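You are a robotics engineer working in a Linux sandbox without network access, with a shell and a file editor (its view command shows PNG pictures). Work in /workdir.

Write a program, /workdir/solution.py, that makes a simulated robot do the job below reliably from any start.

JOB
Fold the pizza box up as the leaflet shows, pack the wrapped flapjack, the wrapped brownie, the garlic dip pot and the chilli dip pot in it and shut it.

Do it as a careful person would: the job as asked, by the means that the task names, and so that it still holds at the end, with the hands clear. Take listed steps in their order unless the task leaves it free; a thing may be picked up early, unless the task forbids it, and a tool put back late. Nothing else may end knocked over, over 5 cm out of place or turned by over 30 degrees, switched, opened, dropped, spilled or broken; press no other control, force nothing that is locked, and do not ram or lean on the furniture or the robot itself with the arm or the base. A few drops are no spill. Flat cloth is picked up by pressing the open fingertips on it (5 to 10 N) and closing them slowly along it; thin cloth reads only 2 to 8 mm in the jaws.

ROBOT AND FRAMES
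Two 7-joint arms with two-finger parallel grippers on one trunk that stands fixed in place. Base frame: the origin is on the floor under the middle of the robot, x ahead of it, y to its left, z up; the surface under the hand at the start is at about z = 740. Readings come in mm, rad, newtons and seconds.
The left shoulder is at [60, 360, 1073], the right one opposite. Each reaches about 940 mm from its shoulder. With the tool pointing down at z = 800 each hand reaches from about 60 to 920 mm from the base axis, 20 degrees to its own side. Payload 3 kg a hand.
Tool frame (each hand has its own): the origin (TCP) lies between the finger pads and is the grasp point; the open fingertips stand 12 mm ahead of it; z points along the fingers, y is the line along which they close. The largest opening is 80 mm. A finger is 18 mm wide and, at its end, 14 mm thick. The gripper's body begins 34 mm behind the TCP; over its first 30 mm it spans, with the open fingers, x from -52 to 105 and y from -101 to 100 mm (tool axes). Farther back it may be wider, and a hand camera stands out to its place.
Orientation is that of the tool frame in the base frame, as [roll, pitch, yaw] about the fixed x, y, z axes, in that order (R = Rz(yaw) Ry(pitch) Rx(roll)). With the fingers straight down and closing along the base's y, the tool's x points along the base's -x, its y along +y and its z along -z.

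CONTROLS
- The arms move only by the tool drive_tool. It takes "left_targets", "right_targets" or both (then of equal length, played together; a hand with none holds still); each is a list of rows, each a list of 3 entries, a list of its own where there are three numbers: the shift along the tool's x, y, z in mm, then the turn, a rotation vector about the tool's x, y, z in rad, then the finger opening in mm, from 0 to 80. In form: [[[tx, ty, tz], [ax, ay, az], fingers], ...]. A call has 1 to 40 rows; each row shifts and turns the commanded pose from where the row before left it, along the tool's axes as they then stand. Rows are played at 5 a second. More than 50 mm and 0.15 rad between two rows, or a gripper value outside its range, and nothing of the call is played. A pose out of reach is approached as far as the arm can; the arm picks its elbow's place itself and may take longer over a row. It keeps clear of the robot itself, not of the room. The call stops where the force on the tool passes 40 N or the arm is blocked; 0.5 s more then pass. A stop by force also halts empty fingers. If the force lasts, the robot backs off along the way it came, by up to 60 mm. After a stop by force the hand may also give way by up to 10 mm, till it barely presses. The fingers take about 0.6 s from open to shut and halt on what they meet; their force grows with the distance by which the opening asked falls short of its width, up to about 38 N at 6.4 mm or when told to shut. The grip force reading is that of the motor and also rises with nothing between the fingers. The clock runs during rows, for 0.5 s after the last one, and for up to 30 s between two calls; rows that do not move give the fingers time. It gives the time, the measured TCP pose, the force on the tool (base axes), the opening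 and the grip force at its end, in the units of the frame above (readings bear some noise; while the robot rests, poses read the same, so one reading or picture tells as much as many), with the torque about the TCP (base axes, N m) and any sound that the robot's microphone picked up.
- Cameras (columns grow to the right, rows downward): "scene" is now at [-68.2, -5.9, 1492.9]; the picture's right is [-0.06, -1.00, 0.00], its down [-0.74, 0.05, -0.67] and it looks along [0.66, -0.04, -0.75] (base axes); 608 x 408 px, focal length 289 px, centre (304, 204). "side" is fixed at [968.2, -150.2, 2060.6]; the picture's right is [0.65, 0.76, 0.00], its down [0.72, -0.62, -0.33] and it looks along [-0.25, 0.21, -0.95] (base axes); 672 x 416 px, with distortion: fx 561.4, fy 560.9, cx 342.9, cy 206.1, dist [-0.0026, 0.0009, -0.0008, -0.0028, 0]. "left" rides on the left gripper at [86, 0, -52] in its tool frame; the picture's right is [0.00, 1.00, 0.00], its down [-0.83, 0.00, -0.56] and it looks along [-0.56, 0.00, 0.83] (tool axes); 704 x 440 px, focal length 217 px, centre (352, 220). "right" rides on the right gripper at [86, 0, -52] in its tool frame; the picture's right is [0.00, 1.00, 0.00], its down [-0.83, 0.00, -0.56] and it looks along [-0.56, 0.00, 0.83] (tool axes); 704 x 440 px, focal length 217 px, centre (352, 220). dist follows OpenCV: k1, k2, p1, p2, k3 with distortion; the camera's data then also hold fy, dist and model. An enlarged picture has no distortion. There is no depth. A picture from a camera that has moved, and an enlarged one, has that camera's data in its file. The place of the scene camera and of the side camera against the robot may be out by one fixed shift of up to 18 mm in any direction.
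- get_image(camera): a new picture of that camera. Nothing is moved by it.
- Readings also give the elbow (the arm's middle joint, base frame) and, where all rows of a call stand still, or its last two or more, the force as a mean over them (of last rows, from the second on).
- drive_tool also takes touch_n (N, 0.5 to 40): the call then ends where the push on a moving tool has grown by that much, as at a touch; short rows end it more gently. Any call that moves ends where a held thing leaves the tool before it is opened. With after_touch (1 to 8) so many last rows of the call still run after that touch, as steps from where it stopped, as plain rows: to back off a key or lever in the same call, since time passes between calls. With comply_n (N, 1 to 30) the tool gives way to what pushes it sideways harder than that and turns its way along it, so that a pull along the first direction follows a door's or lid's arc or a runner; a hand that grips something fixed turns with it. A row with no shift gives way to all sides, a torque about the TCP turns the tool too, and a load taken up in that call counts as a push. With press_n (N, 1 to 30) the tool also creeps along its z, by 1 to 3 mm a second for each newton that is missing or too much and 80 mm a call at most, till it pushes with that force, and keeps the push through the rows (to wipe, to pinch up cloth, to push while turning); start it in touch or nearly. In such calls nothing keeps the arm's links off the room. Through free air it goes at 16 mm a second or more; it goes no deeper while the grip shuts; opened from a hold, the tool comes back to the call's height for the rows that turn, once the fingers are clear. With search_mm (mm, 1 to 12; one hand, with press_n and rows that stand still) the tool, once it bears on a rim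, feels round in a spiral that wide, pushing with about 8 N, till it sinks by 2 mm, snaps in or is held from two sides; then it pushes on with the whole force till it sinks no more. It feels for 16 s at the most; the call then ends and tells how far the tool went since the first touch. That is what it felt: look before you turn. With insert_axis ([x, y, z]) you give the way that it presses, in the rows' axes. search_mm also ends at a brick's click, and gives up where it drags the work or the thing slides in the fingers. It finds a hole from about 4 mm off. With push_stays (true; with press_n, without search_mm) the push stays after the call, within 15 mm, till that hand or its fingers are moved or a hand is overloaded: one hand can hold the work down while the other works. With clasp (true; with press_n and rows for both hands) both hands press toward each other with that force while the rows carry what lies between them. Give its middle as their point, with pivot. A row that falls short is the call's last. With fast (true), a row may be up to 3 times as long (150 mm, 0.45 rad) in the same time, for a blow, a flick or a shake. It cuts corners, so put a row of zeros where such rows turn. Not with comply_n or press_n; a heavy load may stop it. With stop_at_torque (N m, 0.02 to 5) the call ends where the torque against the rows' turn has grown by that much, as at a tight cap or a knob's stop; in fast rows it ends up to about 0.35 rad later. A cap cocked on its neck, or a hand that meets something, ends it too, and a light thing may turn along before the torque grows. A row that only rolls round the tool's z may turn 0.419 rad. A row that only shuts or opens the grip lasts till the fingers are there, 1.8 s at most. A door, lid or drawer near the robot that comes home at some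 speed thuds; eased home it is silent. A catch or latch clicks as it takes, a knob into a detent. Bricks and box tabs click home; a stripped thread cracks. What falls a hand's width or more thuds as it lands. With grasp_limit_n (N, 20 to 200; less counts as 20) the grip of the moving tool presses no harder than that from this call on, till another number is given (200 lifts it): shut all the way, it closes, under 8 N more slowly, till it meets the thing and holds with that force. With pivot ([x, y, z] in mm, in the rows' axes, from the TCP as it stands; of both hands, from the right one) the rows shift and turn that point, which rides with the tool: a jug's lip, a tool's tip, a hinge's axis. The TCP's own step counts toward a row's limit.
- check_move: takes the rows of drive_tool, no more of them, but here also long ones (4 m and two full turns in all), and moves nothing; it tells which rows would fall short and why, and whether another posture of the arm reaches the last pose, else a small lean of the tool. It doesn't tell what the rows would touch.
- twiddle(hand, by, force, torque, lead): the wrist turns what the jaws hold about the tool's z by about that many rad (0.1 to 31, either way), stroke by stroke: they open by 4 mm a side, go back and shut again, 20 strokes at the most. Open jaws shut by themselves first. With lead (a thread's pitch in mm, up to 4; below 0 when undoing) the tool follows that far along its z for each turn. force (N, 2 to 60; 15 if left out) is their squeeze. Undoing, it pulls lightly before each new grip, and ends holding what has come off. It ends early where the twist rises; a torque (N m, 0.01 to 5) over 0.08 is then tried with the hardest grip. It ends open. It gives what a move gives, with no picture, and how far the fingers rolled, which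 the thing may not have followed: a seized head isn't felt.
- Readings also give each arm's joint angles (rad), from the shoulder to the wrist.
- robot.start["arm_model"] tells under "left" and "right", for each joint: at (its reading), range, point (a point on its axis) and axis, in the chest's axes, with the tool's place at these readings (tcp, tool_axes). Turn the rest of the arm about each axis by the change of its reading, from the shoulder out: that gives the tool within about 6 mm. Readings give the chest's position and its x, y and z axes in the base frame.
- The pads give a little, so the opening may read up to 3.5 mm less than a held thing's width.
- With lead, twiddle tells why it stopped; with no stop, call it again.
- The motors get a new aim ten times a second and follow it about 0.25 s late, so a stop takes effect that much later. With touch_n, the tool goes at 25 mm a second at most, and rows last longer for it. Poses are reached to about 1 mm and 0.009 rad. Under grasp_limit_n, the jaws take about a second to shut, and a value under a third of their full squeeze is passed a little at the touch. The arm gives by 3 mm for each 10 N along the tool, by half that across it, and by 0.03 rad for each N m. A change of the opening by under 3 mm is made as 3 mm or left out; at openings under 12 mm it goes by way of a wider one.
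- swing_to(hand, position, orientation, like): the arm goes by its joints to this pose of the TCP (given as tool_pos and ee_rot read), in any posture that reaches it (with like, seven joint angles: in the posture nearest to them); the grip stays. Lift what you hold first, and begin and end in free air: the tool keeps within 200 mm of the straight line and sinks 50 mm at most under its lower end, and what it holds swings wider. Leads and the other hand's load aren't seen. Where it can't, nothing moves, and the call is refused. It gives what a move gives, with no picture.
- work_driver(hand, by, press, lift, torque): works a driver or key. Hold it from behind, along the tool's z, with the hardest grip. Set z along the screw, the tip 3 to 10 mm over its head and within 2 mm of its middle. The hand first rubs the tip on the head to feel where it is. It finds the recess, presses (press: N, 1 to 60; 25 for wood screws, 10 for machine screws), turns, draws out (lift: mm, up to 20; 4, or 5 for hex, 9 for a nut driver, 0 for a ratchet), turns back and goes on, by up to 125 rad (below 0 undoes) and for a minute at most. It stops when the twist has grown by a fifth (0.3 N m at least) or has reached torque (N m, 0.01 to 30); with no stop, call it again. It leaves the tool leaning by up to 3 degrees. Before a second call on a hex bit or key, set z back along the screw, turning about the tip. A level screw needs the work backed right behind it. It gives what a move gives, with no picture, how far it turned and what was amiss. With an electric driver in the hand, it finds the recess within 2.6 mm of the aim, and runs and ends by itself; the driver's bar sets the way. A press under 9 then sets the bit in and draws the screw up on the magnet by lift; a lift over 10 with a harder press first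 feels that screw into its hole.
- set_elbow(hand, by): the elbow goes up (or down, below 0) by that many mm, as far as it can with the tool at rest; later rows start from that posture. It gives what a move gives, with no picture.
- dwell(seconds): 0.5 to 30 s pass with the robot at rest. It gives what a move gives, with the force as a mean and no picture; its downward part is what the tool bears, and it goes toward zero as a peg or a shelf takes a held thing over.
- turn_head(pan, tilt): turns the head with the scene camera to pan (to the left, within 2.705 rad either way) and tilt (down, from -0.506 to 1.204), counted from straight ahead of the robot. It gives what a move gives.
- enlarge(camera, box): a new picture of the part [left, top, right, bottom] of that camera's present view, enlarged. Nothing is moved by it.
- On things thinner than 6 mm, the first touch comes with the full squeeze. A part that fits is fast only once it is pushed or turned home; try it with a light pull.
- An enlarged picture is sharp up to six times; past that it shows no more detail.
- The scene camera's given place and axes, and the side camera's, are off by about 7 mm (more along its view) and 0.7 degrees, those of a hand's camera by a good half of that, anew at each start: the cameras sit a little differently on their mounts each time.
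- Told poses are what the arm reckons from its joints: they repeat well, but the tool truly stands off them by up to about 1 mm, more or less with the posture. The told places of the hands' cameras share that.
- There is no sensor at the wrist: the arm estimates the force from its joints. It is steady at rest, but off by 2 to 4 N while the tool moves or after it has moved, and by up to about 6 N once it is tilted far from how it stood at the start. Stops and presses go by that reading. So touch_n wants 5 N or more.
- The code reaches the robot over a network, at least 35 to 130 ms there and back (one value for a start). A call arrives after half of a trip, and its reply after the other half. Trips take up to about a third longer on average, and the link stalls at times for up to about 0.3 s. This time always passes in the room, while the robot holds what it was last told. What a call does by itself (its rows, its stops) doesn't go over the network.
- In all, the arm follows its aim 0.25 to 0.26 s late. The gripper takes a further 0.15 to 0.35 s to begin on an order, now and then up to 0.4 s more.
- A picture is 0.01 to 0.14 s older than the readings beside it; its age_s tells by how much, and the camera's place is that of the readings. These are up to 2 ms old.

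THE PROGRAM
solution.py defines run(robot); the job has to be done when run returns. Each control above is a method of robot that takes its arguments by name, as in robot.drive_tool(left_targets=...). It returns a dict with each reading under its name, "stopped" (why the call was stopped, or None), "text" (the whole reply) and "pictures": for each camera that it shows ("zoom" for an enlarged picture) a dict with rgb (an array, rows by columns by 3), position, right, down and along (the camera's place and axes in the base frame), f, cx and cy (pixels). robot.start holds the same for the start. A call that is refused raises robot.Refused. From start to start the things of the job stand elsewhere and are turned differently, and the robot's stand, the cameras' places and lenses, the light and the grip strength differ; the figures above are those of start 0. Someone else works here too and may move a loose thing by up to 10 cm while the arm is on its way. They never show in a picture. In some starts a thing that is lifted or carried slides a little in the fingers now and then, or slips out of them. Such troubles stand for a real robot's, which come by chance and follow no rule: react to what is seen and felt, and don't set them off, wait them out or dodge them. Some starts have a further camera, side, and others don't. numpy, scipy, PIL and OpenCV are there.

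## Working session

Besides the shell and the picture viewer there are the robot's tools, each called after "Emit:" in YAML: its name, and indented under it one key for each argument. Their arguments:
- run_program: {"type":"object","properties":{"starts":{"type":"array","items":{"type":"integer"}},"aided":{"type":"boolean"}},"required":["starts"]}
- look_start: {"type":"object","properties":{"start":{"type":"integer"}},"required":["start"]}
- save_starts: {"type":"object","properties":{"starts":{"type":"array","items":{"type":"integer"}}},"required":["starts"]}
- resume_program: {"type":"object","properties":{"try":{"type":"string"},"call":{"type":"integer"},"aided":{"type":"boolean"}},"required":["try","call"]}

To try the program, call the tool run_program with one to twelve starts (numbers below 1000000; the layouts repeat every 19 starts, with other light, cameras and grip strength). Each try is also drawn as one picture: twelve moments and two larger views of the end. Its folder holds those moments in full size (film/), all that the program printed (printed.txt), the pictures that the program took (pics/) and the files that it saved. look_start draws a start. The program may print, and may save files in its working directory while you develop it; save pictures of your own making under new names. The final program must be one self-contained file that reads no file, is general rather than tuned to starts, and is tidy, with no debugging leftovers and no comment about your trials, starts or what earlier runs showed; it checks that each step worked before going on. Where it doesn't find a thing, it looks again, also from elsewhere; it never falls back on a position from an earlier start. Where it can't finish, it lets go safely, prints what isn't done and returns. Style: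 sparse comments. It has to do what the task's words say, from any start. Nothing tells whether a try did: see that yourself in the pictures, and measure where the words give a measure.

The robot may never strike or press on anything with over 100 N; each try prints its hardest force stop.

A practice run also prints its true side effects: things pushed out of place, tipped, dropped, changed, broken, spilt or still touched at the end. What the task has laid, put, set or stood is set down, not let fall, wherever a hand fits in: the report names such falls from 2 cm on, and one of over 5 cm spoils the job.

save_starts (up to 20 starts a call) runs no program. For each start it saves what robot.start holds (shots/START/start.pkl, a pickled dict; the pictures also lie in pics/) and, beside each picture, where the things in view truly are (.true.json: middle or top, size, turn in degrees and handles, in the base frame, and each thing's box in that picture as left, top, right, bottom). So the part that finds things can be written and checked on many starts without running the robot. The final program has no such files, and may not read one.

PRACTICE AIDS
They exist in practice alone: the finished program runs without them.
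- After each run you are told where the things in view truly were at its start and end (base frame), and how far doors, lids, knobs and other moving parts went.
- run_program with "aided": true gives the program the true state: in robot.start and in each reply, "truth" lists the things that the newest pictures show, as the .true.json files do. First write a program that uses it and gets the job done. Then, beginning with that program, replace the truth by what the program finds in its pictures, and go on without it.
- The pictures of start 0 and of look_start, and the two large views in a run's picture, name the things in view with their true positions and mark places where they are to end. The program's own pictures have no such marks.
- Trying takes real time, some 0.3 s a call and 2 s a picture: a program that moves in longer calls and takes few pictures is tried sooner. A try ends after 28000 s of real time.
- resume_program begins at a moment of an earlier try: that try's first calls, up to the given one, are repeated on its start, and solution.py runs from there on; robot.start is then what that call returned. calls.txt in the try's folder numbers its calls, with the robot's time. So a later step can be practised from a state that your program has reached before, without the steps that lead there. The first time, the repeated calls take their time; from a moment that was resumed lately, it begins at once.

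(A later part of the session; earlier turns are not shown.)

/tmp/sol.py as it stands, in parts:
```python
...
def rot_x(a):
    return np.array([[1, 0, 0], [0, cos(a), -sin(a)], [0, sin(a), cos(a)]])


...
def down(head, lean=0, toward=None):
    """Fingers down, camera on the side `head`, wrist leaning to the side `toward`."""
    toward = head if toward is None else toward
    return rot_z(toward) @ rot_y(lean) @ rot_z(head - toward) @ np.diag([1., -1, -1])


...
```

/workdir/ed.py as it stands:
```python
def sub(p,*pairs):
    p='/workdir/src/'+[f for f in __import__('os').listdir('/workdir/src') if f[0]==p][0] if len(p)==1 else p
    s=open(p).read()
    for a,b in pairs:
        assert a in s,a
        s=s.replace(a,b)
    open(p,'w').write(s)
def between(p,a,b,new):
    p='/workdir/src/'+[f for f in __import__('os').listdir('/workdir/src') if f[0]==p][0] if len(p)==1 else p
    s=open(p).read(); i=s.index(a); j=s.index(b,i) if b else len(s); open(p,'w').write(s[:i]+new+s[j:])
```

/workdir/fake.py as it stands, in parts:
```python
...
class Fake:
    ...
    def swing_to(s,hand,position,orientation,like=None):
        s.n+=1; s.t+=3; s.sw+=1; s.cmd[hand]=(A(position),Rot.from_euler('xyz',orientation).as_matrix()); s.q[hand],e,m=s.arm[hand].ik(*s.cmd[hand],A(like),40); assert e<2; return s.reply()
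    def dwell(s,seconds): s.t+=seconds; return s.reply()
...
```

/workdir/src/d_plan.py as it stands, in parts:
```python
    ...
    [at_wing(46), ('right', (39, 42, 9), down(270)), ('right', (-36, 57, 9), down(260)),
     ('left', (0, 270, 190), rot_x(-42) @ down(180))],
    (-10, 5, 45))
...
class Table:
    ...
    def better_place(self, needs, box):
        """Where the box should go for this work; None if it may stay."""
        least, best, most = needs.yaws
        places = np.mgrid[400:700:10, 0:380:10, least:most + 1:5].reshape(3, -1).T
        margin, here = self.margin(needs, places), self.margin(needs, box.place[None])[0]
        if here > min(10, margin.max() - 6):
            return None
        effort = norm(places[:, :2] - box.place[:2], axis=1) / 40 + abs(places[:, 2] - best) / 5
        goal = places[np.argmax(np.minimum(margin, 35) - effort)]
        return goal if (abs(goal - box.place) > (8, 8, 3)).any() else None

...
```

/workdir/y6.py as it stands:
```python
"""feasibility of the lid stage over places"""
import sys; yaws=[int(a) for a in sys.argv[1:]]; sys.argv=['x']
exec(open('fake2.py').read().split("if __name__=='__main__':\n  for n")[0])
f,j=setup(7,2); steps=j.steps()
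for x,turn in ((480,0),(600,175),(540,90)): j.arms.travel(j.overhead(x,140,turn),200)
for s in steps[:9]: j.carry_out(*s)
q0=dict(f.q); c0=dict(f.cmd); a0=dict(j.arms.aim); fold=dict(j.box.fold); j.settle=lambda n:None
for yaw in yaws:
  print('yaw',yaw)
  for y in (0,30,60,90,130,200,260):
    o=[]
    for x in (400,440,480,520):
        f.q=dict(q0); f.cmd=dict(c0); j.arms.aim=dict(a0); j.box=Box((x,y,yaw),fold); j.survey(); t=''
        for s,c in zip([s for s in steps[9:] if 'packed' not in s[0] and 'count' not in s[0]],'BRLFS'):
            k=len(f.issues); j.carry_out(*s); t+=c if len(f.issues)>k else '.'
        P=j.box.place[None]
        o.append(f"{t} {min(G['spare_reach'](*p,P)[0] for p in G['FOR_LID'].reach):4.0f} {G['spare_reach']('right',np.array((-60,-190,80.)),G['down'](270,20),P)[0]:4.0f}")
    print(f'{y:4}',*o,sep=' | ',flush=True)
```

```bash
cd /workdir; sed -i 's/; assert e<2; return s.reply()/; s.issues+=["swing"]*int(e>2); return s.reply()/' fake.py; sed -i 's/(0,30,60,90,130,200,260)/(20,50,80,120,170)/; s/(400,440,480,520)/(400,450,500,550)/' y6.py; (timeout 575 python3 y6.py 15 35 0 > /tmp/o1 2>&1 & timeout 575 python3 y6.py 25 45 > /tmp/o2 2>&1; wait); cat /tmp/o1 /tmp/o2 | cut -c1-190
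```

```text
yaw 15
  20 | B.LFS -107   23 | B.L..  -58   70 | B....   -9  118 | B....   18  167
  50 | B.LFS  -96   33 | B.L..  -50   79 | B....   -3  126 | B....   -1  174
  80 | B.LFS  -82   46 | B....  -38   90 | B....    7  136 | .R...  -21  183
 120 | ..LFS  -59   65 | B.L..  -19  108 | .....  -14  152 | .RL..  -48  197
 170 | ..LF.  -25   93 | .R...  -20  133 | .RL..  -51  175 | .R...  -84  219
yaw 35
  20 | BRLFS -234  116 | BRLFS -188  164 | BRLFS -139  212 | BRLFS  -89  191
  50 | BRLFS -239  125 | BRLFS -190  172 | BRLFS -140  220 | B.LFS  -90  184
  80 | BRLFS -227  136 | BRLFS -183  182 | BRLFS -135  223 | BRLFS  -87  176
 120 | BRLFS -198  153 | BRLFS -165  197 | BRLFS -122  209 | BRL.S  -76  163
 170 | BRLFS -156  178 | BRLFS -131  220 | BRLFS  -95  188 | BRL..  -79  143
yaw 0
  20 | B...S    3  -37 | B....   51    8 | .....   57   54 | .....   18  102
  50 | .....   12  -24 | .....   59   19 | .....   38   64 | .....   -0  111
  80 | .....   24   -8 | .....   53   33 | .....   18   77 | .R...  -19  121
 120 | .....   43   15 | .....   24   54 | .....  -10   95 | .R...  -46  138
 170 | .....   17   47 | .....  -13   84 | .R...  -46  122 | .R...  -80  163
yaw 25
  20 | BRLFS -178   69 | BRLFS -129  116 | B.LFS  -79  165 | B.L..  -30  213
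  50 | BRLFS -169   78 | B.LFS -123  125 | B.L.S  -75  172 | B.L..  -26  220
  80 | BRLFS -155   89 | B.LFS -112  135 | B.L..  -66  182 | BR...  -19  223
 120 | B.LFS -129  107 | B.LFS  -91  151 | B.L..  -49  196 | BR...  -46  210
 170 | B.LFS  -91  133 | BRLFS  -59  175 | BRL..  -51  218 | .R...  -83  190
yaw 45
  20 | BRLFS -221  162 | BRLFS -208  210 | BRLFS -172  194 | BRLFS -128  145
  50 | BRLFS -219  172 | BRLFS -222  219 | BRLFS -183  186 | BRLFS -136  138
  80 | BRLFS -224  183 | BRLFS -235  223 | BRLFS -190  176 | BRLFS -141  129
 120 | BRLFS -235  200 | BRLFS -236  207 | BRLFS -188  162 | BRLFS -139  116
 170 | BRLFS -213  224 | BRLFS -203  185 | BRLFS -168  141 | BRLFS -124   96
```

```bash
cd /workdir; python3 - <<'E'
from ed import *
sub('d',("""     ('left', (0, 270, 190), rot_x(-42) @ down(180))],""","""     ('right', (-60, -190, 80), down(270, 20)), ('left', (0, 270, 190), rot_x(-42) @ down(180))],"""),
("np.mgrid[400:700:10, 0:380:10,","np.mgrid[400:700:10, 40:380:10,"))
E
./F2 | cut -c1-200; awk 'length>120' src/*.py; ./build dev
```

```text
0: [676 190 -6] right side eased [597 190 77] m21 [560 190 -5] m34 [470 90 0] m26 | time 611 calls 294 low [26 24 16 22] issues 0 j6 0.09@65 -0.32@140 swings 5 j5 1.3@287 0.9@282
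1: [602 187 29] right side eased [550 250 90] m20 [540 230 -5] m19 [440 110 5] m36 | time 618 calls 296 low [26 22 10 22] issues 0 j6 -0.03@123 -0.34@146 swings 7 j5 1.5@288 1.3@294
2: [675 82 3] right side eased [630 80 85] m36 [570 130 -10] m35 [500 50 5] m36 | time 618 calls 295 low [26 24 21 22] issues 0 j6 0.01@123 -0.27@145 swings 6 j5 1.4@287 1.2@293
3: [633 116 46] right side eased [570 140 90] m37 [550 120 -10] m36 [490 60 5] m37 | time 615 calls 295 low [26 28 19 22] issues 0 j6 0.01@124 -0.27@146 swings 6 j5 1.5@288 1.2@291
4: [596 150 -9] right side eased [560 250 85] m22 [540 210 -10] m31 [440 110 5] m36 | time 622 calls 300 low [26 22 9 22] issues 0 j6 -0.03@128 -0.34@151 swings 6 j5 1.5@293 1.0@299
5: [626 213 34] right side eased [570 220 85] m32 [530 230 -10] m25 [420 150 0] m21 | time 610 calls 294 low [26 23 8 22] issues 0 j6 0.06@123 -0.38@140 swings 5 j5 1.4@287 0.6@30
6: [646 158 83] right side eased [590 190 85] m37 [540 190 -10] m22 [430 120 0] m37 | time 604 calls 292 low [26 22 11 22] issues 0 j6 0.05@120 -0.31@138 swings 3 j5 1.4@285 0.9@280
7: [605 203 90] right side eased [560 210 90] m31 [530 180 -10] m22 [440 110 5] m36 | time 609 calls 293 low [26 22 11 22] issues 0 j6 -0.03@121 -0.34@143 swings 4 j5 1.5@285 1.4@290
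8: [590 200 71] right side eased [570 240 75] m21 [540 220 -10] m31 [440 110 5] m36 | time 600 calls 292 low [26 14 10 22] issues 0 j6 -0.03@120 -0.34@143 swings 3 j5 1.5@285 1.1@291
9: [658 279 1] right side eased [560 280 80] m11 [510 310 -10] m24 [400 190 5] m-2 | time 610 calls 294 low [26 27 11 22] issues 0 j6 0.0@121 -0.34@139 swings 5 j5 1.5@287 0.5@30
10: [668 189 -5] right side eased [587 184 78] m42 [570 170 -5] m36 [470 80 5] m37 | time 617 calls 295 low [26 27 20 22] issues 0 j6 -0.01@122 -0.25@145 swings 6 j5 1.4@287 1.2@293
11: [623 152 -11] right side eased [560 160 90] m31 [530 130 -10] m24 [470 80 5] m37 | time 626 calls 300 low [26 25 20 22] issues 0 j6 -0.01@128 -0.25@150 swings 6 j5 1.4@292 1.5@295
12: [573 243 15] right side eased [560 250 85] m20 [550 220 -5] m28 [440 110 5] m36 | time 610 calls 294 low [26 23 13 22] issues 0 j6 -0.02@122 -0.34@145 swings 5 j5 1.5@287 1.3@292
13: [570 191 60] right side eased [550 250 90] m20 [540 220 -10] m28 [410 140 0] m35 | time 609 calls 294 low [26 22 9 22] issues 0 j6 0.03@122 -0.29@140 swings 5 j5 1.5@287 0.6@29
14: [621 213 128] right side eased [580 200 85] m39 [570 170 -5] m36 [470 80 5] m37 | time 609 calls 292 low [26 28 21 22] issues 0 j6 0.01@121 -0.25@143 swings 3 j5 1.5@285 0.7@280
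15: [622 104 6] right side eased [580 150 95] m36 [570 120 5] m26 [500 50 5] m36 | time 628 calls 301 low [26 33 17 22] issues 0 j6 -0.01@70 -0.27@151 swings 7 j5 1.5@293 1.4@298
16: [574 161 8] right side eased [560 210 90] m31 [550 180 -5] m24 [460 90 5] m37 | time 616 calls 294 low [26 24 16 22] issues 0 j6 -0.01@123 -0.35@140 swings 5 j5 1.4@287 0.9@282
17: [631 217 125] right side eased [590 200 80] m41 [560 200 -5] m35 [450 100 5] m37 | time 600 calls 291 low [26 24 15 22] issues 0 j6 -0.02@120 -0.35@142 swings 2 j5 1.5@284 1.2@290
18: [593 166 28] right side eased [570 170 100] m21 [540 150 -10] m26 [470 80 5] m37 | time 619 calls 295 low [26 24 10 22] issues 0 j6 -0.01@123 -0.25@145 swings 6 j5 1.4@287 1.3@293
```

Emit:
run_program:
  starts: [123,28,131,132,134,135,136,137,138,139,140,141]
  aided: true

```text
start 123: the program ran to its end; ended at 807 s after 506 calls; force stops 0; side effects: none; picture: runs/098_start123/film.png
truly, at the start (base frame, mm): pizza box middle [658.0, 279.0, 741.0], turned 1.0 degrees; wrapped flapjack middle [504.0, -4.0, 761.0], turned -86.0 degrees; pizza box inside top [658.0, 281.0, 743.0], turned 1.0 degrees; wrapped brownie middle [581.0, 1.0, 763.0], turned -86.0 degrees; garlic dip pot middle [421.0, 33.0, 765.0], turned -86.0 degrees; chilli dip pot middle [426.0, -51.0, 765.0], turned -86.0 degrees; pizza box left side middle [547.0, 277.0, 741.0], turned to 0.0 degrees (shut 90.0, open 0.0); pizza box left front ear middle [548.0, 160.0, 741.0], turned to 0.0 degrees (shut 90.0, open 0.0); pizza box left back ear middle [545.0, 393.0, 741.0], turned to 0.0 degrees (shut 90.0, open 0.0); pizza box front wall middle [659.0, 163.0, 741.0], turned to -0.0 degrees (shut 90.0, open 0.0); pizza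 box wall top middle [660.0, 140.0, 741.0], turned to 0.0 degrees (shut 90.0, open 0.0); pizza box back wall middle [656.0, 395.0, 741.0], turned to 0.0 degrees (shut 90.0, open 0.0); pizza box inner wall middle [660.0, 117.0, 741.0], turned to 0.0 degrees (shut 90.0, open 0.0); burner cap middle [595.0, -260.0, 748.0], turned -90.0 degrees; pizza box left lid wing middle [553.0, 507.0, 741.0], turned to 0.0 degrees (shut 90.0, open 0.0); green board middle [503.0, -4.0, 745.0], turned -86.0 degrees
truly, at the end (base frame, mm): pizza box middle [399.0, 192.0, 741.0], turned 5.0 degrees; wrapped flapjack middle [363.0, 163.0, 754.0], turned -84.0 degrees; pizza box inside top [399.0, 194.0, 743.0], turned 5.0 degrees; wrapped brownie middle [434.0, 237.0, 756.0], turned -85.0 degrees; garlic dip pot middle [358.0, 246.0, 758.0], turned -71.0 degrees; chilli dip pot middle [436.0, 162.0, 758.0], turned -96.0 degrees; pizza box wall top middle [407.0, 99.0, 781.0], turned to 80.2 degrees (shut 90.0, open 0.0); pizza box right back ear middle [459.0, 292.0, 761.0], turned to 89.3 degrees (shut 90.0, open 0.0); pizza box right front ear middle [474.0, 105.0, 761.0], turned to 89.5 degrees (shut 90.0, open 0.0); pizza box front wall middle [408.0, 96.0, 761.0], turned to 89.3 degrees (shut 90.0, open 0.0); pizza box inner wall middle [407.0, 103.0, 763.0], turned to 98.6 degrees (shut 90.0, open 0.0); pizza box lid flap middle [407.0, 107.0, 763.0], turned to 85.6 degrees (shut 90.0, open 0.0); green board middle [503.0, -4.0, 745.0], turned -86.0 degrees; pizza box back wall middle [390.0, 289.0, 761.0], turned to 86.8 degrees (shut 90.0, open 0.0); pizza box right lid wing middle [483.0, 205.0, 765.0], turned to 96.5 degrees (shut 90.0, open 0.0); pizza box right side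 middle [490.0, 201.0, 761.0], turned to 89.9 degrees (shut 90.0, open 0.0)
truly, parts that move: pizza box left side turns from 90 (shut) to 0 (open) degrees: 0 at the start, 0 to 157.8 on the way, 89.8 at the end; pizza box left front ear turns from 90 (shut) to 0 (open) degrees: 0 at the start, -68.4 to 157.4 on the way, 89.5 at the end; pizza box left back ear turns from 90 (shut) to 0 (open) degrees: 0 at the start, -70 to 158.4 on the way, 89.3 at the end; pizza box front wall turns from 90 (shut) to 0 (open) degrees: -0 at the start, -0 to 91.4 on the way, 89.3 at the end; pizza box wall top turns from 90 (shut) to 0 (open) degrees: 0 at the start, 0 to 98 on the way, 80.2 at the end; pizza box back wall turns from 90 (shut) to 0 (open) degrees: 0 at the start, -2.5 to 90.7 on the way, 86.8 at the end; pizza box inner wall turns from 90 (shut) to 0 (open) degrees: 0 at the start, 0 to 109.8 on the way, 98.6 at the end; pizza box left lid wing turns from 90 (shut) to 0 (open) degrees: 0 at the start, -8 to 172 on the way, 97.9 at the end
The box is folded, packed and shut.

start 28: the program ran to its end; ended at 781 s after 478 calls; force stops 0; side effects: none; picture: runs/098_start28/film.png
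truly, at the start (base frame, mm): pizza box middle [658.0, 279.0, 741.0], turned 1.0 degrees; wrapped flapjack middle [504.0, -4.0, 761.0], turned -86.0 degrees; pizza box inside top [658.0, 281.0, 743.0], turned 1.0 degrees; wrapped brownie middle [581.0, 1.0, 763.0], turned -86.0 degrees; garlic dip pot middle [421.0, 33.0, 765.0], turned -86.0 degrees; chilli dip pot middle [426.0, -51.0, 765.0], turned -86.0 degrees; pizza box left side middle [547.0, 277.0, 741.0], turned to 0.0 degrees (shut 90.0, open 0.0); burner cap middle [595.0, -260.0, 748.0], turned -90.0 degrees; pizza box left back ear middle [545.0, 393.0, 741.0], turned to 0.0 degrees (shut 90.0, open 0.0); small flame crown middle [515.0, -260.0, 757.0], turned -90.0 degrees; pizza box left front ear middle [548.0, 160.0, 741.0], turned to 0.0 degrees (shut 90.0, open 0.0); pizza box back wall middle [656.0, 395.0, 741.0], turned to 0.0 degrees (shut 90.0, open 0.0); burner head middle [550.0, -370.0, 765.0], turned -90.0 degrees; pizza box front wall middle [659.0, 163.0, 741.0], turned to -0.0 degrees (shut 90.0, open 0.0); pizza box wall top middle [660.0, 140.0, 741.0], turned to 0.0 degrees (shut 90.0, open 0.0); pizza box left lid wing middle [553.0, 507.0, 741.0], turned to 0.0 degrees (shut 90.0, open 0.0)
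truly, at the end (base frame, mm): pizza box middle [397.0, 191.0, 741.0], turned 6.0 degrees; wrapped flapjack middle [361.0, 161.0, 754.0], turned -84.0 degrees; pizza box inside top [397.0, 192.0, 743.0], turned 6.0 degrees; wrapped brownie middle [431.0, 235.0, 756.0], turned -84.0 degrees; garlic dip pot middle [355.0, 244.0, 758.0], turned -70.0 degrees; chilli dip pot middle [432.0, 160.0, 758.0], turned -97.0 degrees; pizza box wall top middle [406.0, 98.0, 781.0], turned to 78.9 degrees (shut 90.0, open 0.0); pizza box right front ear middle [473.0, 105.0, 761.0], turned to 89.5 degrees (shut 90.0, open 0.0); pizza box right back ear middle [457.0, 291.0, 761.0], turned to 89.3 degrees (shut 90.0, open 0.0); pizza box front wall middle [407.0, 94.0, 761.0], turned to 89.4 degrees (shut 90.0, open 0.0); pizza box inner wall middle [406.0, 101.0, 763.0], turned to 99.9 degrees (shut 90.0, open 0.0); pizza box lid flap middle [406.0, 106.0, 763.0], turned to 85.6 degrees (shut 90.0, open 0.0); green board middle [503.0, -4.0, 745.0], turned -86.0 degrees; pizza box back wall middle [387.0, 288.0, 761.0], turned to 86.8 degrees (shut 90.0, open 0.0); pizza box right lid wing middle [483.0, 204.0, 765.0], turned to 91.8 degrees (shut 90.0, open 0.0); pizza box right side middle [488.0, 200.0, 761.0], turned to 89.8 degrees (shut 90.0, open 0.0)
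truly, parts that move: pizza box left side turns from 90 (shut) to 0 (open) degrees: 0 at the start, 0 to 156.9 on the way, 89.7 at the end; pizza box left back ear turns from 90 (shut) to 0 (open) degrees: 0 at the start, -66.6 to 155.8 on the way, 89.2 at the end; pizza box left front ear turns from 90 (shut) to 0 (open) degrees: 0 at the start, -66.6 to 157.4 on the way, 89.5 at the end; pizza box back wall turns from 90 (shut) to 0 (open) degrees: 0 at the start, -2.5 to 90.7 on the way, 86.8 at the end; pizza box front wall turns from 90 (shut) to 0 (open) degrees: -0 at the start, -0 to 91.6 on the way, 89.4 at the end; pizza box wall top turns from 90 (shut) to 0 (open) degrees: 0 at the start, 0 to 97.6 on the way, 78.9 at the end; pizza box left lid wing turns from 90 (shut) to 0 (open) degrees: 0 at the start, 0 to 169 on the way, 93.3 at the end; pizza box inner wall turns from 90 (shut) to 0 (open) degrees: 0 at the start, 0 to 109.5 on the way, 99.9 at the end
The box is folded, packed and shut.

start 131: the program ran to its end; ended at 685 s after 452 calls; force stops 0; side effects: none; picture: runs/098_start131/film.png
truly, at the start (base frame, mm): pizza box middle [631.0, 216.0, 741.0], turned 125.0 degrees; wrapped flapjack middle [607.0, -171.0, 761.0], turned -108.0 degrees; pizza box inside top [630.0, 215.0, 743.0], turned 125.0 degrees; wrapped brownie middle [680.0, -195.0, 763.0], turned -108.0 degrees; garlic dip pot middle [544.0, -105.0, 765.0], turned -108.0 degrees; chilli dip pot middle [517.0, -185.0, 765.0], turned -108.0 degrees; pizza box right side middle [567.0, 307.0, 741.0], turned to 0.0 degrees (shut 90.0, open 0.0); small flame crown middle [565.0, -360.0, 757.0], turned -90.0 degrees; pizza box right back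 ear middle [473.0, 241.0, 741.0], turned to 0.0 degrees (shut 90.0, open 0.0); burner cap middle [645.0, -360.0, 748.0], turned -90.0 degrees; pizza box right front ear middle [664.0, 375.0, 741.0], turned to 0.0 degrees (shut 90.0, open 0.0); green board middle [606.0, -171.0, 745.0], turned -108.0 degrees; pizza box back wall middle [536.0, 149.0, 741.0], turned to 0.0 degrees (shut 90.0, open 0.0); pizza box front wall middle [727.0, 283.0, 741.0], turned to -0.0 degrees (shut 90.0, open 0.0); burner head middle [600.0, -470.0, 765.0], turned -90.0 degrees; pizza box wall top middle [745.0, 296.0, 741.0], turned to 0.0 degrees (shut 90.0, open 0.0)
truly, at the end (base frame, mm): pizza box middle [454.0, 103.0, 741.0], turned 7.0 degrees; wrapped flapjack middle [418.0, 75.0, 754.0], turned -83.0 degrees; pizza box inside top [454.0, 105.0, 743.0], turned 7.0 degrees; wrapped brownie middle [488.0, 149.0, 756.0], turned -83.0 degrees; garlic dip pot middle [411.0, 155.0, 758.0], turned -92.0 degrees; chilli dip pot middle [492.0, 74.0, 758.0], turned -118.0 degrees; pizza box wall top middle [465.0, 10.0, 781.0], turned to 79.8 degrees (shut 90.0, open 0.0); pizza box right back ear middle [512.0, 204.0, 761.0], turned to 89.3 degrees (shut 90.0, open 0.0); pizza box front wall middle [466.0, 7.0, 761.0], turned to 89.3 degrees (shut 90.0, open 0.0); pizza box lid flap middle [464.0, 19.0, 764.0], turned to 85.7 degrees (shut 90.0, open 0.0); pizza box inner wall middle [465.0, 14.0, 763.0], turned to 99.0 degrees (shut 90.0, open 0.0); pizza box right front ear middle [532.0, 18.0, 761.0], turned to 89.5 degrees (shut 90.0, open 0.0); pizza box back wall middle [443.0, 200.0, 761.0], turned to 86.8 degrees (shut 90.0, open 0.0); pizza box left front ear middle [398.0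, 2.0, 761.0], turned to 89.5 degrees (shut 90.0, open 0.0); pizza box lid middle [453.0, 110.0, 780.0], turned to 93.6 degrees (shut 90.0, open 0.0); pizza box right lid wing middle [539.0, 118.0, 765.0], turned to 95.6 degrees (shut 90.0, open 0.0)
truly, parts that move: pizza box right side turns from 90 (shut) to 0 (open) degrees: 0 at the start, 0 to 158.4 on the way, 90.1 at the end; pizza box right back ear turns from 90 (shut) to 0 (open) degrees: 0 at the start, -72 to 154.3 on the way, 89.3 at the end; pizza box right front ear turns from 90 (shut) to 0 (open) degrees: 0 at the start, -68.6 to 157.1 on the way, 89.5 at the end; pizza box back wall turns from 90 (shut) to 0 (open) degrees: 0 at the start, -2.4 to 90.7 on the way, 86.8 at the end; pizza box front wall turns from 90 (shut) to 0 (open) degrees: -0 at the start, -0 to 91.1 on the way, 89.3 at the end; pizza box wall top turns from 90 (shut) to 0 (open) degrees: 0 at the start, 0 to 98.3 on the way, 79.8 at the end; pizza box left lid wing turns from 90 (shut) to 0 (open) degrees: 0 at the start, 0 to 172 on the way, 96.4 at the end; pizza box lid turns from 90 (shut) to 0 (open) degrees: 0 at the start, -1.8 to 93.6 on the way, 93.6 at the end
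The box is folded, packed and shut.

start 132: the program ran to its end; ended at 761 s after 501 calls; force stops 0; side effects: none; picture: runs/098_start132/film.png
truly, at the start (base frame, mm): pizza box middle [593.0, 165.0, 741.0], turned 28.0 degrees; wrapped flapjack middle [594.0, -229.0, 761.0], turned -44.0 degrees; pizza box inside top [592.0, 167.0, 743.0], turned 28.0 degrees; wrapped brownie middle [647.0, -173.0, 763.0], turned -44.0 degrees; garlic dip pot middle [508.0, -259.0, 765.0], turned -44.0 degrees; chilli dip pot middle [569.0, -317.0, 765.0], turned -44.0 degrees; pizza box front wall middle [648.0, 63.0, 741.0], turned to -0.0 degrees (shut 90.0, open 0.0); pizza box right side middle [691.0, 218.0, 741.0], turned to 0.0 degrees (shut 90.0, open 0.0); pizza box wall top middle [659.0, 43.0, 741.0], turned to 0.0 degrees (shut 90.0, open 0.0); pizza box right front ear middle [746.0, 115.0, 741.0], turned to 0.0 degrees (shut 90.0, open 0.0); pizza box inner wall middle [670.0, 23.0, 741.0], turned to 0.0 degrees (shut 90.0, open 0.0); pizza box left side middle [495.0, 113.0, 741.0], turned to 0.0 degrees (shut 90.0, open 0.0); pizza box left front ear middle [551.0, 9.0, 741.0], turned to 0.0 degrees (shut 90.0, open 0.0); pizza box back wall middle [538.0, 268.0, 741.0], turned to 0.0 degrees (shut 90.0, open 0.0); pizza box right back ear middle [636.0, 320.0, 741.0], turned to 0.0 degrees (shut 90.0, open 0.0); pizza box leaflet middle [888.0, 256.0, 873.0], turned -83.0 degrees
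truly, at the end (base frame, mm): pizza box middle [495.0, 66.0, 741.0], turned 5.0 degrees; wrapped flapjack middle [458.0, 40.0, 754.0], turned -84.0 degrees; pizza box inside top [495.0, 68.0, 743.0], turned 5.0 degrees; wrapped brownie middle [531.0, 112.0, 756.0], turned -85.0 degrees; garlic dip pot middle [454.0, 120.0, 758.0], turned -34.0 degrees; chilli dip pot middle [531.0, 36.0, 758.0], turned -55.0 degrees; pizza box wall top middle [503.0, -27.0, 781.0], turned to 79.8 degrees (shut 90.0, open 0.0); pizza box lid flap middle [502.0, -19.0, 764.0], turned to 85.7 degrees (shut 90.0, open 0.0); pizza box inner wall middle [503.0, -23.0, 763.0], turned to 99.0 degrees (shut 90.0, open 0.0); pizza box front wall middle [503.0, -30.0, 761.0], turned to 89.3 degrees (shut 90.0, open 0.0); pizza box back wall middle [487.0, 163.0, 761.0], turned to 86.8 degrees (shut 90.0, open 0.0); pizza box right back ear middle [556.0, 165.0, 761.0], turned to 89.3 degrees (shut 90.0, open 0.0); pizza box left front ear middle [436.0, -33.0, 761.0], turned to 89.5 degrees (shut 90.0, open 0.0); pizza box right front ear middle [570.0, -21.0, 761.0], turned to 89.5 degrees (shut 90.0, open 0.0); pizza box left back ear middle [418.0, 153.0, 761.0], turned to 89.3 degrees (shut 90.0, open 0.0); pizza box lid middle [494.0, 73.0, 780.0], turned to 93.6 degrees (shut 90.0, open 0.0)
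truly, parts that move: pizza box front wall turns from 90 (shut) to 0 (open) degrees: -0 at the start, -0 to 91.3 on the way, 89.3 at the end; pizza box right side turns from 90 (shut) to 0 (open) degrees: 0 at the start, 0 to 158.2 on the way, 89.7 at the end; pizza box wall top turns from 90 (shut) to 0 (open) degrees: 0 at the start, 0 to 98.1 on the way, 79.8 at the end; pizza box right front ear turns from 90 (shut) to 0 (open) degrees: 0 at the start, -66.7 to 155.7 on the way, 89.5 at the end; pizza box inner wall turns from 90 (shut) to 0 (open) degrees: 0 at the start, 0 to 109.3 on the way, 99 at the end; pizza box left side turns from 90 (shut) to 0 (open) degrees: 0 at the start, 0 to 156.6 on the way, 90.1 at the end; pizza box left front ear turns from 90 (shut) to 0 (open) degrees: 0 at the start, -65.7 to 156.5 on the way, 89.5 at the end; pizza box back wall turns from 90 (shut) to 0 (open) degrees: 0 at the start, -2.7 to 90.7 on the way, 86.8 at the end
The box is folded, packed and shut.

start 134: the program ran to its end; ended at 731 s after 473 calls; force stops 0; side effects: none; picture: runs/098_start134/film.png
truly, at the start (base frame, mm): pizza box middle [602.0, 187.0, 741.0], turned 29.0 degrees; wrapped flapjack middle [574.0, -168.0, 761.0], turned 142.0 degrees; pizza box inside top [601.0, 189.0, 743.0], turned 29.0 degrees; wrapped brownie middle [526.0, -228.0, 763.0], turned 142.0 degrees; garlic dip pot middle [657.0, -131.0, 765.0], turned 142.0 degrees; chilli dip pot middle [591.0, -79.0, 765.0], turned 142.0 degrees; pizza box back wall middle [545.0, 289.0, 741.0], turned to 0.0 degrees (shut 90.0, open 0.0); pizza box right side middle [699.0, 242.0, 741.0], turned to 0.0 degrees (shut 90.0, open 0.0); pizza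 box left side middle [505.0, 133.0, 741.0], turned to 0.0 degrees (shut 90.0, open 0.0); pizza box right back ear middle [642.0, 342.0, 741.0], turned to 0.0 degrees (shut 90.0, open 0.0); pizza box left back ear middle [449.0, 233.0, 741.0], turned to 0.0 degrees (shut 90.0, open 0.0); pizza box front wall middle [659.0, 86.0, 741.0], turned to -0.0 degrees (shut 90.0, open 0.0); pizza box lid middle [491.0, 385.0, 741.0], turned to 0.0 degrees (shut 90.0, open 0.0); pizza box wall top middle [671.0, 66.0, 741.0], turned to 0.0 degrees (shut 90.0, open 0.0); small flame crown middle [515.0, -360.0, 757.0], turned -90.0 degrees; pizza box right front ear middle [757.0, 139.0, 741.0], turned to 0.0 degrees (shut 90.0, open 0.0)
truly, at the end (base frame, mm): pizza box middle [444.0, 114.0, 741.0], turned 7.0 degrees; wrapped flapjack middle [409.0, 85.0, 754.0], turned 97.0 degrees; pizza box inside top [443.0, 115.0, 743.0], turned 7.0 degrees; wrapped brownie middle [480.0, 160.0, 756.0], turned 97.0 degrees; garlic dip pot middle [401.0, 165.0, 758.0], turned 148.0 degrees; chilli dip pot middle [482.0, 82.0, 758.0], turned 132.0 degrees; pizza box wall top middle [455.0, 21.0, 781.0], turned to 79.2 degrees (shut 90.0, open 0.0); pizza box right back ear middle [501.0, 215.0, 761.0], turned to 89.2 degrees (shut 90.0, open 0.0); pizza box right front ear middle [522.0, 29.0, 761.0], turned to 89.5 degrees (shut 90.0, open 0.0); pizza box front wall middle [455.0, 17.0, 761.0], turned to 89.3 degrees (shut 90.0, open 0.0); pizza box inner wall middle [454.0, 24.0, 763.0], turned to 99.5 degrees (shut 90.0, open 0.0); pizza box lid flap middle [454.0, 29.0, 763.0], turned to 85.6 degrees (shut 90.0, open 0.0); pizza box back wall middle [432.0, 211.0, 761.0], turned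 to 86.8 degrees (shut 90.0, open 0.0); pizza box lid middle [443.0, 121.0, 779.0], turned to 93.7 degrees (shut 90.0, open 0.0); pizza box left front ear middle [388.0, 13.0, 761.0], turned to 89.5 degrees (shut 90.0, open 0.0); pizza box right lid wing middle [528.0, 128.0, 765.0], turned to 96.8 degrees (shut 90.0, open 0.0)
truly, parts that move: pizza box back wall turns from 90 (shut) to 0 (open) degrees: 0 at the start, -2.2 to 90.7 on the way, 86.8 at the end; pizza box right side turns from 90 (shut) to 0 (open) degrees: 0 at the start, 0 to 157.6 on the way, 89.4 at the end; pizza box left side turns from 90 (shut) to 0 (open) degrees: 0 at the start, 0 to 157.6 on the way, 90.1 at the end; pizza box right back ear turns from 90 (shut) to 0 (open) degrees: 0 at the start, -69.1 to 153.3 on the way, 89.2 at the end; pizza box left back ear turns from 90 (shut) to 0 (open) degrees: 0 at the start, -69.1 to 159.7 on the way, 89.3 at the end; pizza box front wall turns from 90 (shut) to 0 (open) degrees: -0 at the start, -0 to 91.3 on the way, 89.3 at the end; pizza box lid turns from 90 (shut) to 0 (open) degrees: 0 at the start, -1.8 to 93.7 on the way, 93.7 at the end; pizza box wall top turns from 90 (shut) to 0 (open) degrees: 0 at the start, 0 to 98.4 on the way, 79.2 at the end
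The box is folded, packed and shut.

start 135: the program ran to its end; ended at 710 s after 464 calls; force stops 0; side effects: none; picture: runs/098_start135/film.png
truly, at the start (base frame, mm): pizza box middle [675.0, 82.0, 741.0], turned 3.0 degrees; wrapped flapjack middle [594.0, -236.0, 761.0], turned 65.0 degrees; pizza box inside top [675.0, 84.0, 743.0], turned 3.0 degrees; wrapped brownie middle [524.0, -204.0, 763.0], turned 65.0 degrees; garlic dip pot middle [650.0, -308.0, 765.0], turned 65.0 degrees; chilli dip pot middle [685.0, -232.0, 765.0], turned 65.0 degrees; pizza box back wall middle [668.0, 198.0, 741.0], turned to 0.0 degrees (shut 90.0, open 0.0); pizza box left side middle [564.0, 75.0, 741.0], turned to 0.0 degrees (shut 90.0, open 0.0); pizza box right side middle [786.0, 89.0, 741.0], turned to 0.0 degrees (shut 90.0, open 0.0); pizza box left back ear middle [558.0, 191.0, 741.0], turned to 0.0 degrees (shut 90.0, open 0.0); pizza box right back ear middle [779.0, 204.0, 741.0], turned to 0.0 degrees (shut 90.0, open 0.0); pizza box front wall middle [682.0, -34.0, 741.0], turned to -0.0 degrees (shut 90.0, open 0.0); pizza box wall top middle [684.0, -57.0, 741.0], turned to 0.0 degrees (shut 90.0, open 0.0); pizza box left front ear middle [572.0, -42.0, 741.0], turned to 0.0 degrees (shut 90.0, open 0.0); pizza box right front ear middle [793.0, -28.0, 741.0], turned to 0.0 degrees (shut 90.0, open 0.0); green board middle [595.0, -236.0, 745.0], turned 65.0 degrees
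truly, at the end (base frame, mm): pizza box middle [490.0, 58.0, 741.0], turned 5.0 degrees; wrapped flapjack middle [456.0, 31.0, 754.0], turned 95.0 degrees; pizza box inside top [490.0, 60.0, 743.0], turned 5.0 degrees; wrapped brownie middle [528.0, 104.0, 756.0], turned 95.0 degrees; garlic dip pot middle [450.0, 113.0, 758.0], turned 80.0 degrees; chilli dip pot middle [526.0, 28.0, 758.0], turned 54.0 degrees; pizza box wall top middle [499.0, -35.0, 781.0], turned to 76.8 degrees (shut 90.0, open 0.0); pizza box inner wall middle [499.0, -31.0, 763.0], turned to 101.9 degrees (shut 90.0, open 0.0); pizza box lid flap middle [498.0, -27.0, 764.0], turned to 87.0 degrees (shut 90.0, open 0.0); pizza box front wall middle [499.0, -38.0, 761.0], turned to 89.4 degrees (shut 90.0, open 0.0); pizza box back wall middle [481.0, 155.0, 761.0], turned to 87.9 degrees (shut 90.0, open 0.0); pizza box right back ear middle [551.0, 158.0, 761.0], turned to 89.3 degrees (shut 90.0, open 0.0); pizza box left front ear middle [432.0, -41.0, 761.0], turned to 89.5 degrees (shut 90.0, open 0.0); pizza box right front ear middle [566.0, -28.0, 761.0], turned to 89.5 degrees (shut 90.0, open 0.0); pizza box lid middle [490.0, 65.0, 780.0], turned to 92.6 degrees (shut 90.0, open 0.0); pizza box left back ear middle [413.0, 145.0, 761.0], turned to 89.8 degrees (shut 90.0, open 0.0)
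truly, parts that move: pizza box back wall turns from 90 (shut) to 0 (open) degrees: 0 at the start, -2.2 to 90.7 on the way, 87.9 at the end; pizza box left side turns from 90 (shut) to 0 (open) degrees: 0 at the start, 0 to 149.5 on the way, 89.8 at the end; pizza box right side turns from 90 (shut) to 0 (open) degrees: 0 at the start, 0 to 152.5 on the way, 88.9 at the end; pizza box left back ear turns from 90 (shut) to 0 (open) degrees: 0 at the start, -40.5 to 155.3 on the way, 89.8 at the end; pizza box right back ear turns from 90 (shut) to 0 (open) degrees: 0 at the start, -51.7 to 153.1 on the way, 89.3 at the end; pizza box front wall turns from 90 (shut) to 0 (open) degrees: -0 at the start, -0 to 91.7 on the way, 89.4 at the end; pizza box wall top turns from 90 (shut) to 0 (open) degrees: 0 at the start, 0 to 95 on the way, 76.8 at the end; pizza box left front ear turns from 90 (shut) to 0 (open) degrees: 0 at the start, -40.5 to 157.3 on the way, 89.5 at the end
The box is folded, packed and shut.

start 136: the program ran to its end; ended at 710 s after 461 calls; force stops 0; side effects: none; picture: runs/098_start136/film.png
truly, at the start (base frame, mm): pizza box middle [633.0, 116.0, 741.0], turned 46.0 degrees; wrapped flapjack middle [555.0, -258.0, 761.0], turned -150.0 degrees; pizza box inside top [632.0, 117.0, 743.0], turned 46.0 degrees; wrapped brownie middle [594.0, -324.0, 763.0], turned -150.0 degrees; garlic dip pot middle [551.0, -167.0, 765.0], turned -150.0 degrees; chilli dip pot middle [478.0, -209.0, 765.0], turned -150.0 degrees; pizza box right side middle [711.0, 196.0, 741.0], turned to 0.0 degrees (shut 90.0, open 0.0); pizza box right back ear middle [628.0, 276.0, 741.0], turned to 0.0 degrees (shut 90.0,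 open 0.0); pizza box back wall middle [550.0, 197.0, 741.0], turned to 0.0 degrees (shut 90.0, open 0.0); pizza box right front ear middle [795.0, 114.0, 741.0], turned to 0.0 degrees (shut 90.0, open 0.0); pizza box front wall middle [717.0, 35.0, 741.0], turned to -0.0 degrees (shut 90.0, open 0.0); pizza box left side middle [556.0, 36.0, 741.0], turned to 0.0 degrees (shut 90.0, open 0.0); pizza box wall top middle [733.0, 19.0, 741.0], turned to 0.0 degrees (shut 90.0, open 0.0); pizza box left back ear middle [473.0, 117.0, 741.0], turned to 0.0 degrees (shut 90.0, open 0.0); pizza box leaflet middle [927.0, 278.0, 873.0], turned -83.0 degrees; pizza box inner wall middle [750.0, 4.0, 741.0], turned to 0.0 degrees (shut 90.0, open 0.0)
truly, at the end (base frame, mm): pizza box middle [488.0, 61.0, 741.0], turned 5.0 degrees; wrapped flapjack middle [452.0, 33.0, 754.0], turned -85.0 degrees; pizza box inside top [488.0, 63.0, 743.0], turned 5.0 degrees; wrapped brownie middle [524.0, 105.0, 756.0], turned -85.0 degrees; garlic dip pot middle [443.0, 116.0, 758.0], turned -134.0 degrees; chilli dip pot middle [524.0, 33.0, 758.0], turned -161.0 degrees; pizza box wall top middle [496.0, -32.0, 781.0], turned to 78.2 degrees (shut 90.0, open 0.0); pizza box lid flap middle [495.0, -24.0, 764.0], turned to 85.9 degrees (shut 90.0, open 0.0); pizza box inner wall middle [495.0, -29.0, 763.0], turned to 100.5 degrees (shut 90.0, open 0.0); pizza box front wall middle [496.0, -36.0, 761.0], turned to 89.4 degrees (shut 90.0, open 0.0); pizza box back wall middle [480.0, 158.0, 761.0], turned to 86.8 degrees (shut 90.0, open 0.0); pizza box right back ear middle [549.0, 160.0, 761.0], turned to 89.2 degrees (shut 90.0, open 0.0); pizza box right front ear middle [563.0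, -27.0, 761.0], turned to 89.5 degrees (shut 90.0, open 0.0); pizza box left front ear middle [429.0, -38.0, 761.0], turned to 89.5 degrees (shut 90.0, open 0.0); pizza box lid middle [487.0, 68.0, 780.0], turned to 93.4 degrees (shut 90.0, open 0.0); pizza box left back ear middle [411.0, 148.0, 761.0], turned to 89.3 degrees (shut 90.0, open 0.0)
truly, parts that move: pizza box right side turns from 90 (shut) to 0 (open) degrees: 0 at the start, 0 to 157.1 on the way, 89.5 at the end; pizza box right back ear turns from 90 (shut) to 0 (open) degrees: 0 at the start, -67.1 to 154.6 on the way, 89.2 at the end; pizza box back wall turns from 90 (shut) to 0 (open) degrees: 0 at the start, -2.5 to 90.7 on the way, 86.8 at the end; pizza box right front ear turns from 90 (shut) to 0 (open) degrees: 0 at the start, -67.1 to 153.3 on the way, 89.5 at the end; pizza box front wall turns from 90 (shut) to 0 (open) degrees: -0 at the start, -0 to 91.6 on the way, 89.4 at the end; pizza box left side turns from 90 (shut) to 0 (open) degrees: 0 at the start, 0 to 158 on the way, 90.3 at the end; pizza box wall top turns from 90 (shut) to 0 (open) degrees: 0 at the start, 0 to 97.8 on the way, 78.2 at the end; pizza box left back ear turns from 90 (shut) to 0 (open) degrees: 0 at the start, -70.7 to 157.5 on the way, 89.3 at the end
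The box is folded, packed and shut.

start 137: the program ran to its end; ended at 738 s after 466 calls; force stops 1, the hardest at 40 N; side effects: none; picture: runs/098_start137/film.png
truly, at the start (base frame, mm): pizza box middle [596.0, 150.0, 741.0], turned -9.0 degrees; wrapped flapjack middle [497.0, -172.0, 761.0], turned -126.0 degrees; pizza box inside top [596.0, 152.0, 743.0], turned -9.0 degrees; wrapped brownie middle [560.0, -217.0, 763.0], turned -126.0 degrees; garlic dip pot middle [456.0, -91.0, 765.0], turned -126.0 degrees; chilli dip pot middle [407.0, -159.0, 765.0], turned -126.0 degrees; green board middle [496.0, -172.0, 745.0], turned -126.0 degrees; small flame crown middle [515.0, -360.0, 757.0], turned -90.0 degrees; burner cap middle [595.0, -360.0, 748.0], turned -90.0 degrees; pizza box back wall middle [614.0, 265.0, 741.0], turned to -0.0 degrees (shut 90.0, open 0.0); pizza box left back ear middle [505.0, 282.0, 741.0], turned to 0.0 degrees (shut 90.0, open 0.0); pizza box inner wall middle [570.0, -9.0, 741.0], turned to 0.0 degrees (shut 90.0, open 0.0); pizza box lid middle [632.0, 374.0, 741.0], turned to 0.0 degrees (shut 90.0, open 0.0); pizza box left side middle [486.0, 168.0, 741.0], turned to 0.0 degrees (shut 90.0, open 0.0); pizza box left lid wing middle [532.0, 393.0, 741.0], turned to 0.0 degrees (shut 90.0, open 0.0); pizza box right back ear middle [723.0, 247.0, 741.0], turned to 0.0 degrees (shut 90.0, open 0.0)
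truly, at the end (base frame, mm): pizza box middle [448.0, 120.0, 741.0], turned 7.0 degrees; wrapped flapjack middle [414.0, 89.0, 754.0], turned -84.0 degrees; pizza box inside top [448.0, 122.0, 743.0], turned 7.0 degrees; wrapped brownie middle [484.0, 164.0, 756.0], turned -83.0 degrees; garlic dip pot middle [407.0, 172.0, 758.0], turned -109.0 degrees; chilli dip pot middle [485.0, 88.0, 758.0], turned -134.0 degrees; pizza box wall top middle [459.0, 27.0, 781.0], turned to 79.8 degrees (shut 90.0, open 0.0); pizza box right back ear middle [506.0, 221.0, 761.0], turned to 89.3 degrees (shut 90.0, open 0.0); pizza box front wall middle [459.0, 24.0, 761.0], turned to 89.3 degrees (shut 90.0, open 0.0); pizza box inner wall middle [458.0, 31.0, 763.0], turned to 99.0 degrees (shut 90.0, open 0.0); pizza box right front ear middle [526.0, 35.0, 761.0], turned to 89.5 degrees (shut 90.0, open 0.0); pizza box lid flap middle [458.0, 36.0, 762.0], turned to 85.4 degrees (shut 90.0, open 0.0); pizza box back wall middle [437.0, 217.0, 761.0], turned to 86.9 degrees (shut 90.0, open 0.0); pizza box lid middle [447.0, 127.0, 779.0], turned to 94.0 degrees (shut 90.0, open 0.0); pizza box left front ear middle [392.0, 20.0, 761.0], turned to 89.5 degrees (shut 90.0, open 0.0); pizza box right lid wing middle [532.0, 135.0, 764.0], turned to 97.9 degrees (shut 90.0, open 0.0)
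truly, parts that move: pizza box back wall turns from 90 (shut) to 0 (open) degrees: -0 at the start, -2.5 to 90.7 on the way, 86.9 at the end; pizza box left back ear turns from 90 (shut) to 0 (open) degrees: 0 at the start, -69.4 to 155.8 on the way, 89.3 at the end; pizza box inner wall turns from 90 (shut) to 0 (open) degrees: 0 at the start, 0 to 109.9 on the way, 99 at the end; pizza box lid turns from 90 (shut) to 0 (open) degrees: 0 at the start, -1.5 to 94 on the way, 94 at the end; pizza box left side turns from 90 (shut) to 0 (open) degrees: 0 at the start, 0 to 157.6 on the way, 90 at the end; pizza box left lid wing turns from 90 (shut) to 0 (open) degrees: 0 at the start, 0 to 172 on the way, 98.7 at the end; pizza box right back ear turns from 90 (shut) to 0 (open) degrees: 0 at the start, -71.4 to 156 on the way, 89.3 at the end; pizza box left front ear turns from 90 (shut) to 0 (open) degrees: 0 at the start, -68.1 to 156.5 on the way, 89.5 at the end
moving the box: stopped in row 26 (right hand): the force on the tool passed its limit at 40 N (the readings a
The box is folded, packed and shut.

start 138: the program ran to its end; ended at 683 s after 450 calls; force stops 0; side effects: none; picture: runs/098_start138/film.png
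truly, at the start (base frame, mm): pizza box middle [626.0, 213.0, 741.0], turned 34.0 degrees; wrapped flapjack middle [630.0, -80.0, 761.0], turned -95.0 degrees; pizza box inside top [625.0, 215.0, 743.0], turned 34.0 degrees; wrapped brownie middle [706.0, -86.0, 763.0], turned -95.0 degrees; garlic dip pot middle [552.0, -31.0, 765.0], turned -95.0 degrees; chilli dip pot middle [546.0, -115.0, 765.0], turned -95.0 degrees; pizza box left back ear middle [470.0, 247.0, 741.0], turned to 0.0 degrees (shut 90.0, open 0.0); pizza box left side middle [534.0, 151.0, 741.0], turned to 0.0 degrees (shut 90.0, open 0.0); pizza box back wall middle [561.0, 310.0, 741.0], turned to 0.0 degrees (shut 90.0, open 0.0); small flame crown middle [565.0, -360.0, 757.0], turned -90.0 degrees; pizza box left lid wing middle [413.0, 347.0, 741.0], turned to 0.0 degrees (shut 90.0, open 0.0); pizza box left front ear middle [599.0, 54.0, 741.0], turned to 0.0 degrees (shut 90.0, open 0.0); burner cap middle [645.0, -360.0, 748.0], turned -90.0 degrees; pizza box lid middle [499.0, 402.0, 741.0], turned to 0.0 degrees (shut 90.0, open 0.0); green board middle [629.0, -79.0, 745.0], turned -95.0 degrees; pizza box front wall middle [691.0, 117.0, 741.0], turned to -0.0 degrees (shut 90.0, open 0.0)
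truly, at the end (base frame, mm): pizza box middle [418.0, 155.0, 741.0], turned 1.0 degrees; wrapped flapjack middle [380.0, 130.0, 754.0], turned -88.0 degrees; pizza box inside top [418.0, 157.0, 743.0], turned 1.0 degrees; wrapped brownie middle [456.0, 198.0, 756.0], turned -89.0 degrees; garlic dip pot middle [381.0, 212.0, 758.0], turned -83.0 degrees; chilli dip pot middle [453.0, 122.0, 758.0], turned -109.0 degrees; pizza box wall top middle [420.0, 62.0, 781.0], turned to 78.6 degrees (shut 90.0, open 0.0); pizza box right back ear middle [486.0, 250.0, 761.0], turned to 89.3 degrees (shut 90.0, open 0.0); pizza box right front ear middle [487.0, 63.0, 761.0], turned to 89.5 degrees (shut 90.0, open 0.0); pizza box back wall middle [416.0, 253.0, 761.0], turned to 86.8 degrees (shut 90.0, open 0.0); pizza box lid flap middle [420.0, 70.0, 764.0], turned to 85.9 degrees (shut 90.0, open 0.0); pizza box inner wall middle [420.0, 66.0, 763.0], turned to 100.1 degrees (shut 90.0, open 0.0); pizza box front wall middle [420.0, 59.0, 761.0], turned to 89.4 degrees (shut 90.0, open 0.0); pizza box lid middle [418.0, 162.0, 780.0], turned to 93.4 degrees (shut 90.0, open 0.0); pizza box right lid wing middle [503.0, 161.0, 765.0], turned to 98.3 degrees (shut 90.0, open 0.0); pizza box right side middle [509.0, 157.0, 761.0], turned to 90.1 degrees (shut 90.0, open 0.0)
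truly, parts that move: pizza box left back ear turns from 90 (shut) to 0 (open) degrees: 0 at the start, -69.8 to 158.9 on the way, 89.3 at the end; pizza box left side turns from 90 (shut) to 0 (open) degrees: 0 at the start, 0 to 157.8 on the way, 90.2 at the end; pizza box back wall turns from 90 (shut) to 0 (open) degrees: 0 at the start, -2.6 to 90.7 on the way, 86.8 at the end; pizza box left lid wing turns from 90 (shut) to 0 (open) degrees: 0 at the start, 0 to 172 on the way, 98.5 at the end; pizza box left front ear turns from 90 (shut) to 0 (open) degrees: 0 at the start, -67.9 to 157.2 on the way, 89.5 at the end; pizza box lid turns from 90 (shut) to 0 (open) degrees: 0 at the start, -1.6 to 93.4 on the way, 93.4 at the end; pizza box front wall turns from 90 (shut) to 0 (open) degrees: -0 at the start, -0 to 91.4 on the way, 89.4 at the end; pizza box right back ear turns from 90 (shut) to 0 (open) degrees: 0 at the start, -69.1 to 153.5 on the way, 89.3 at the end
The box is folded, packed and shut.

start 139: the program ran to its end; ended at 717 s after 447 calls; force stops 0; side effects: none; picture: runs/098_start139/film.png
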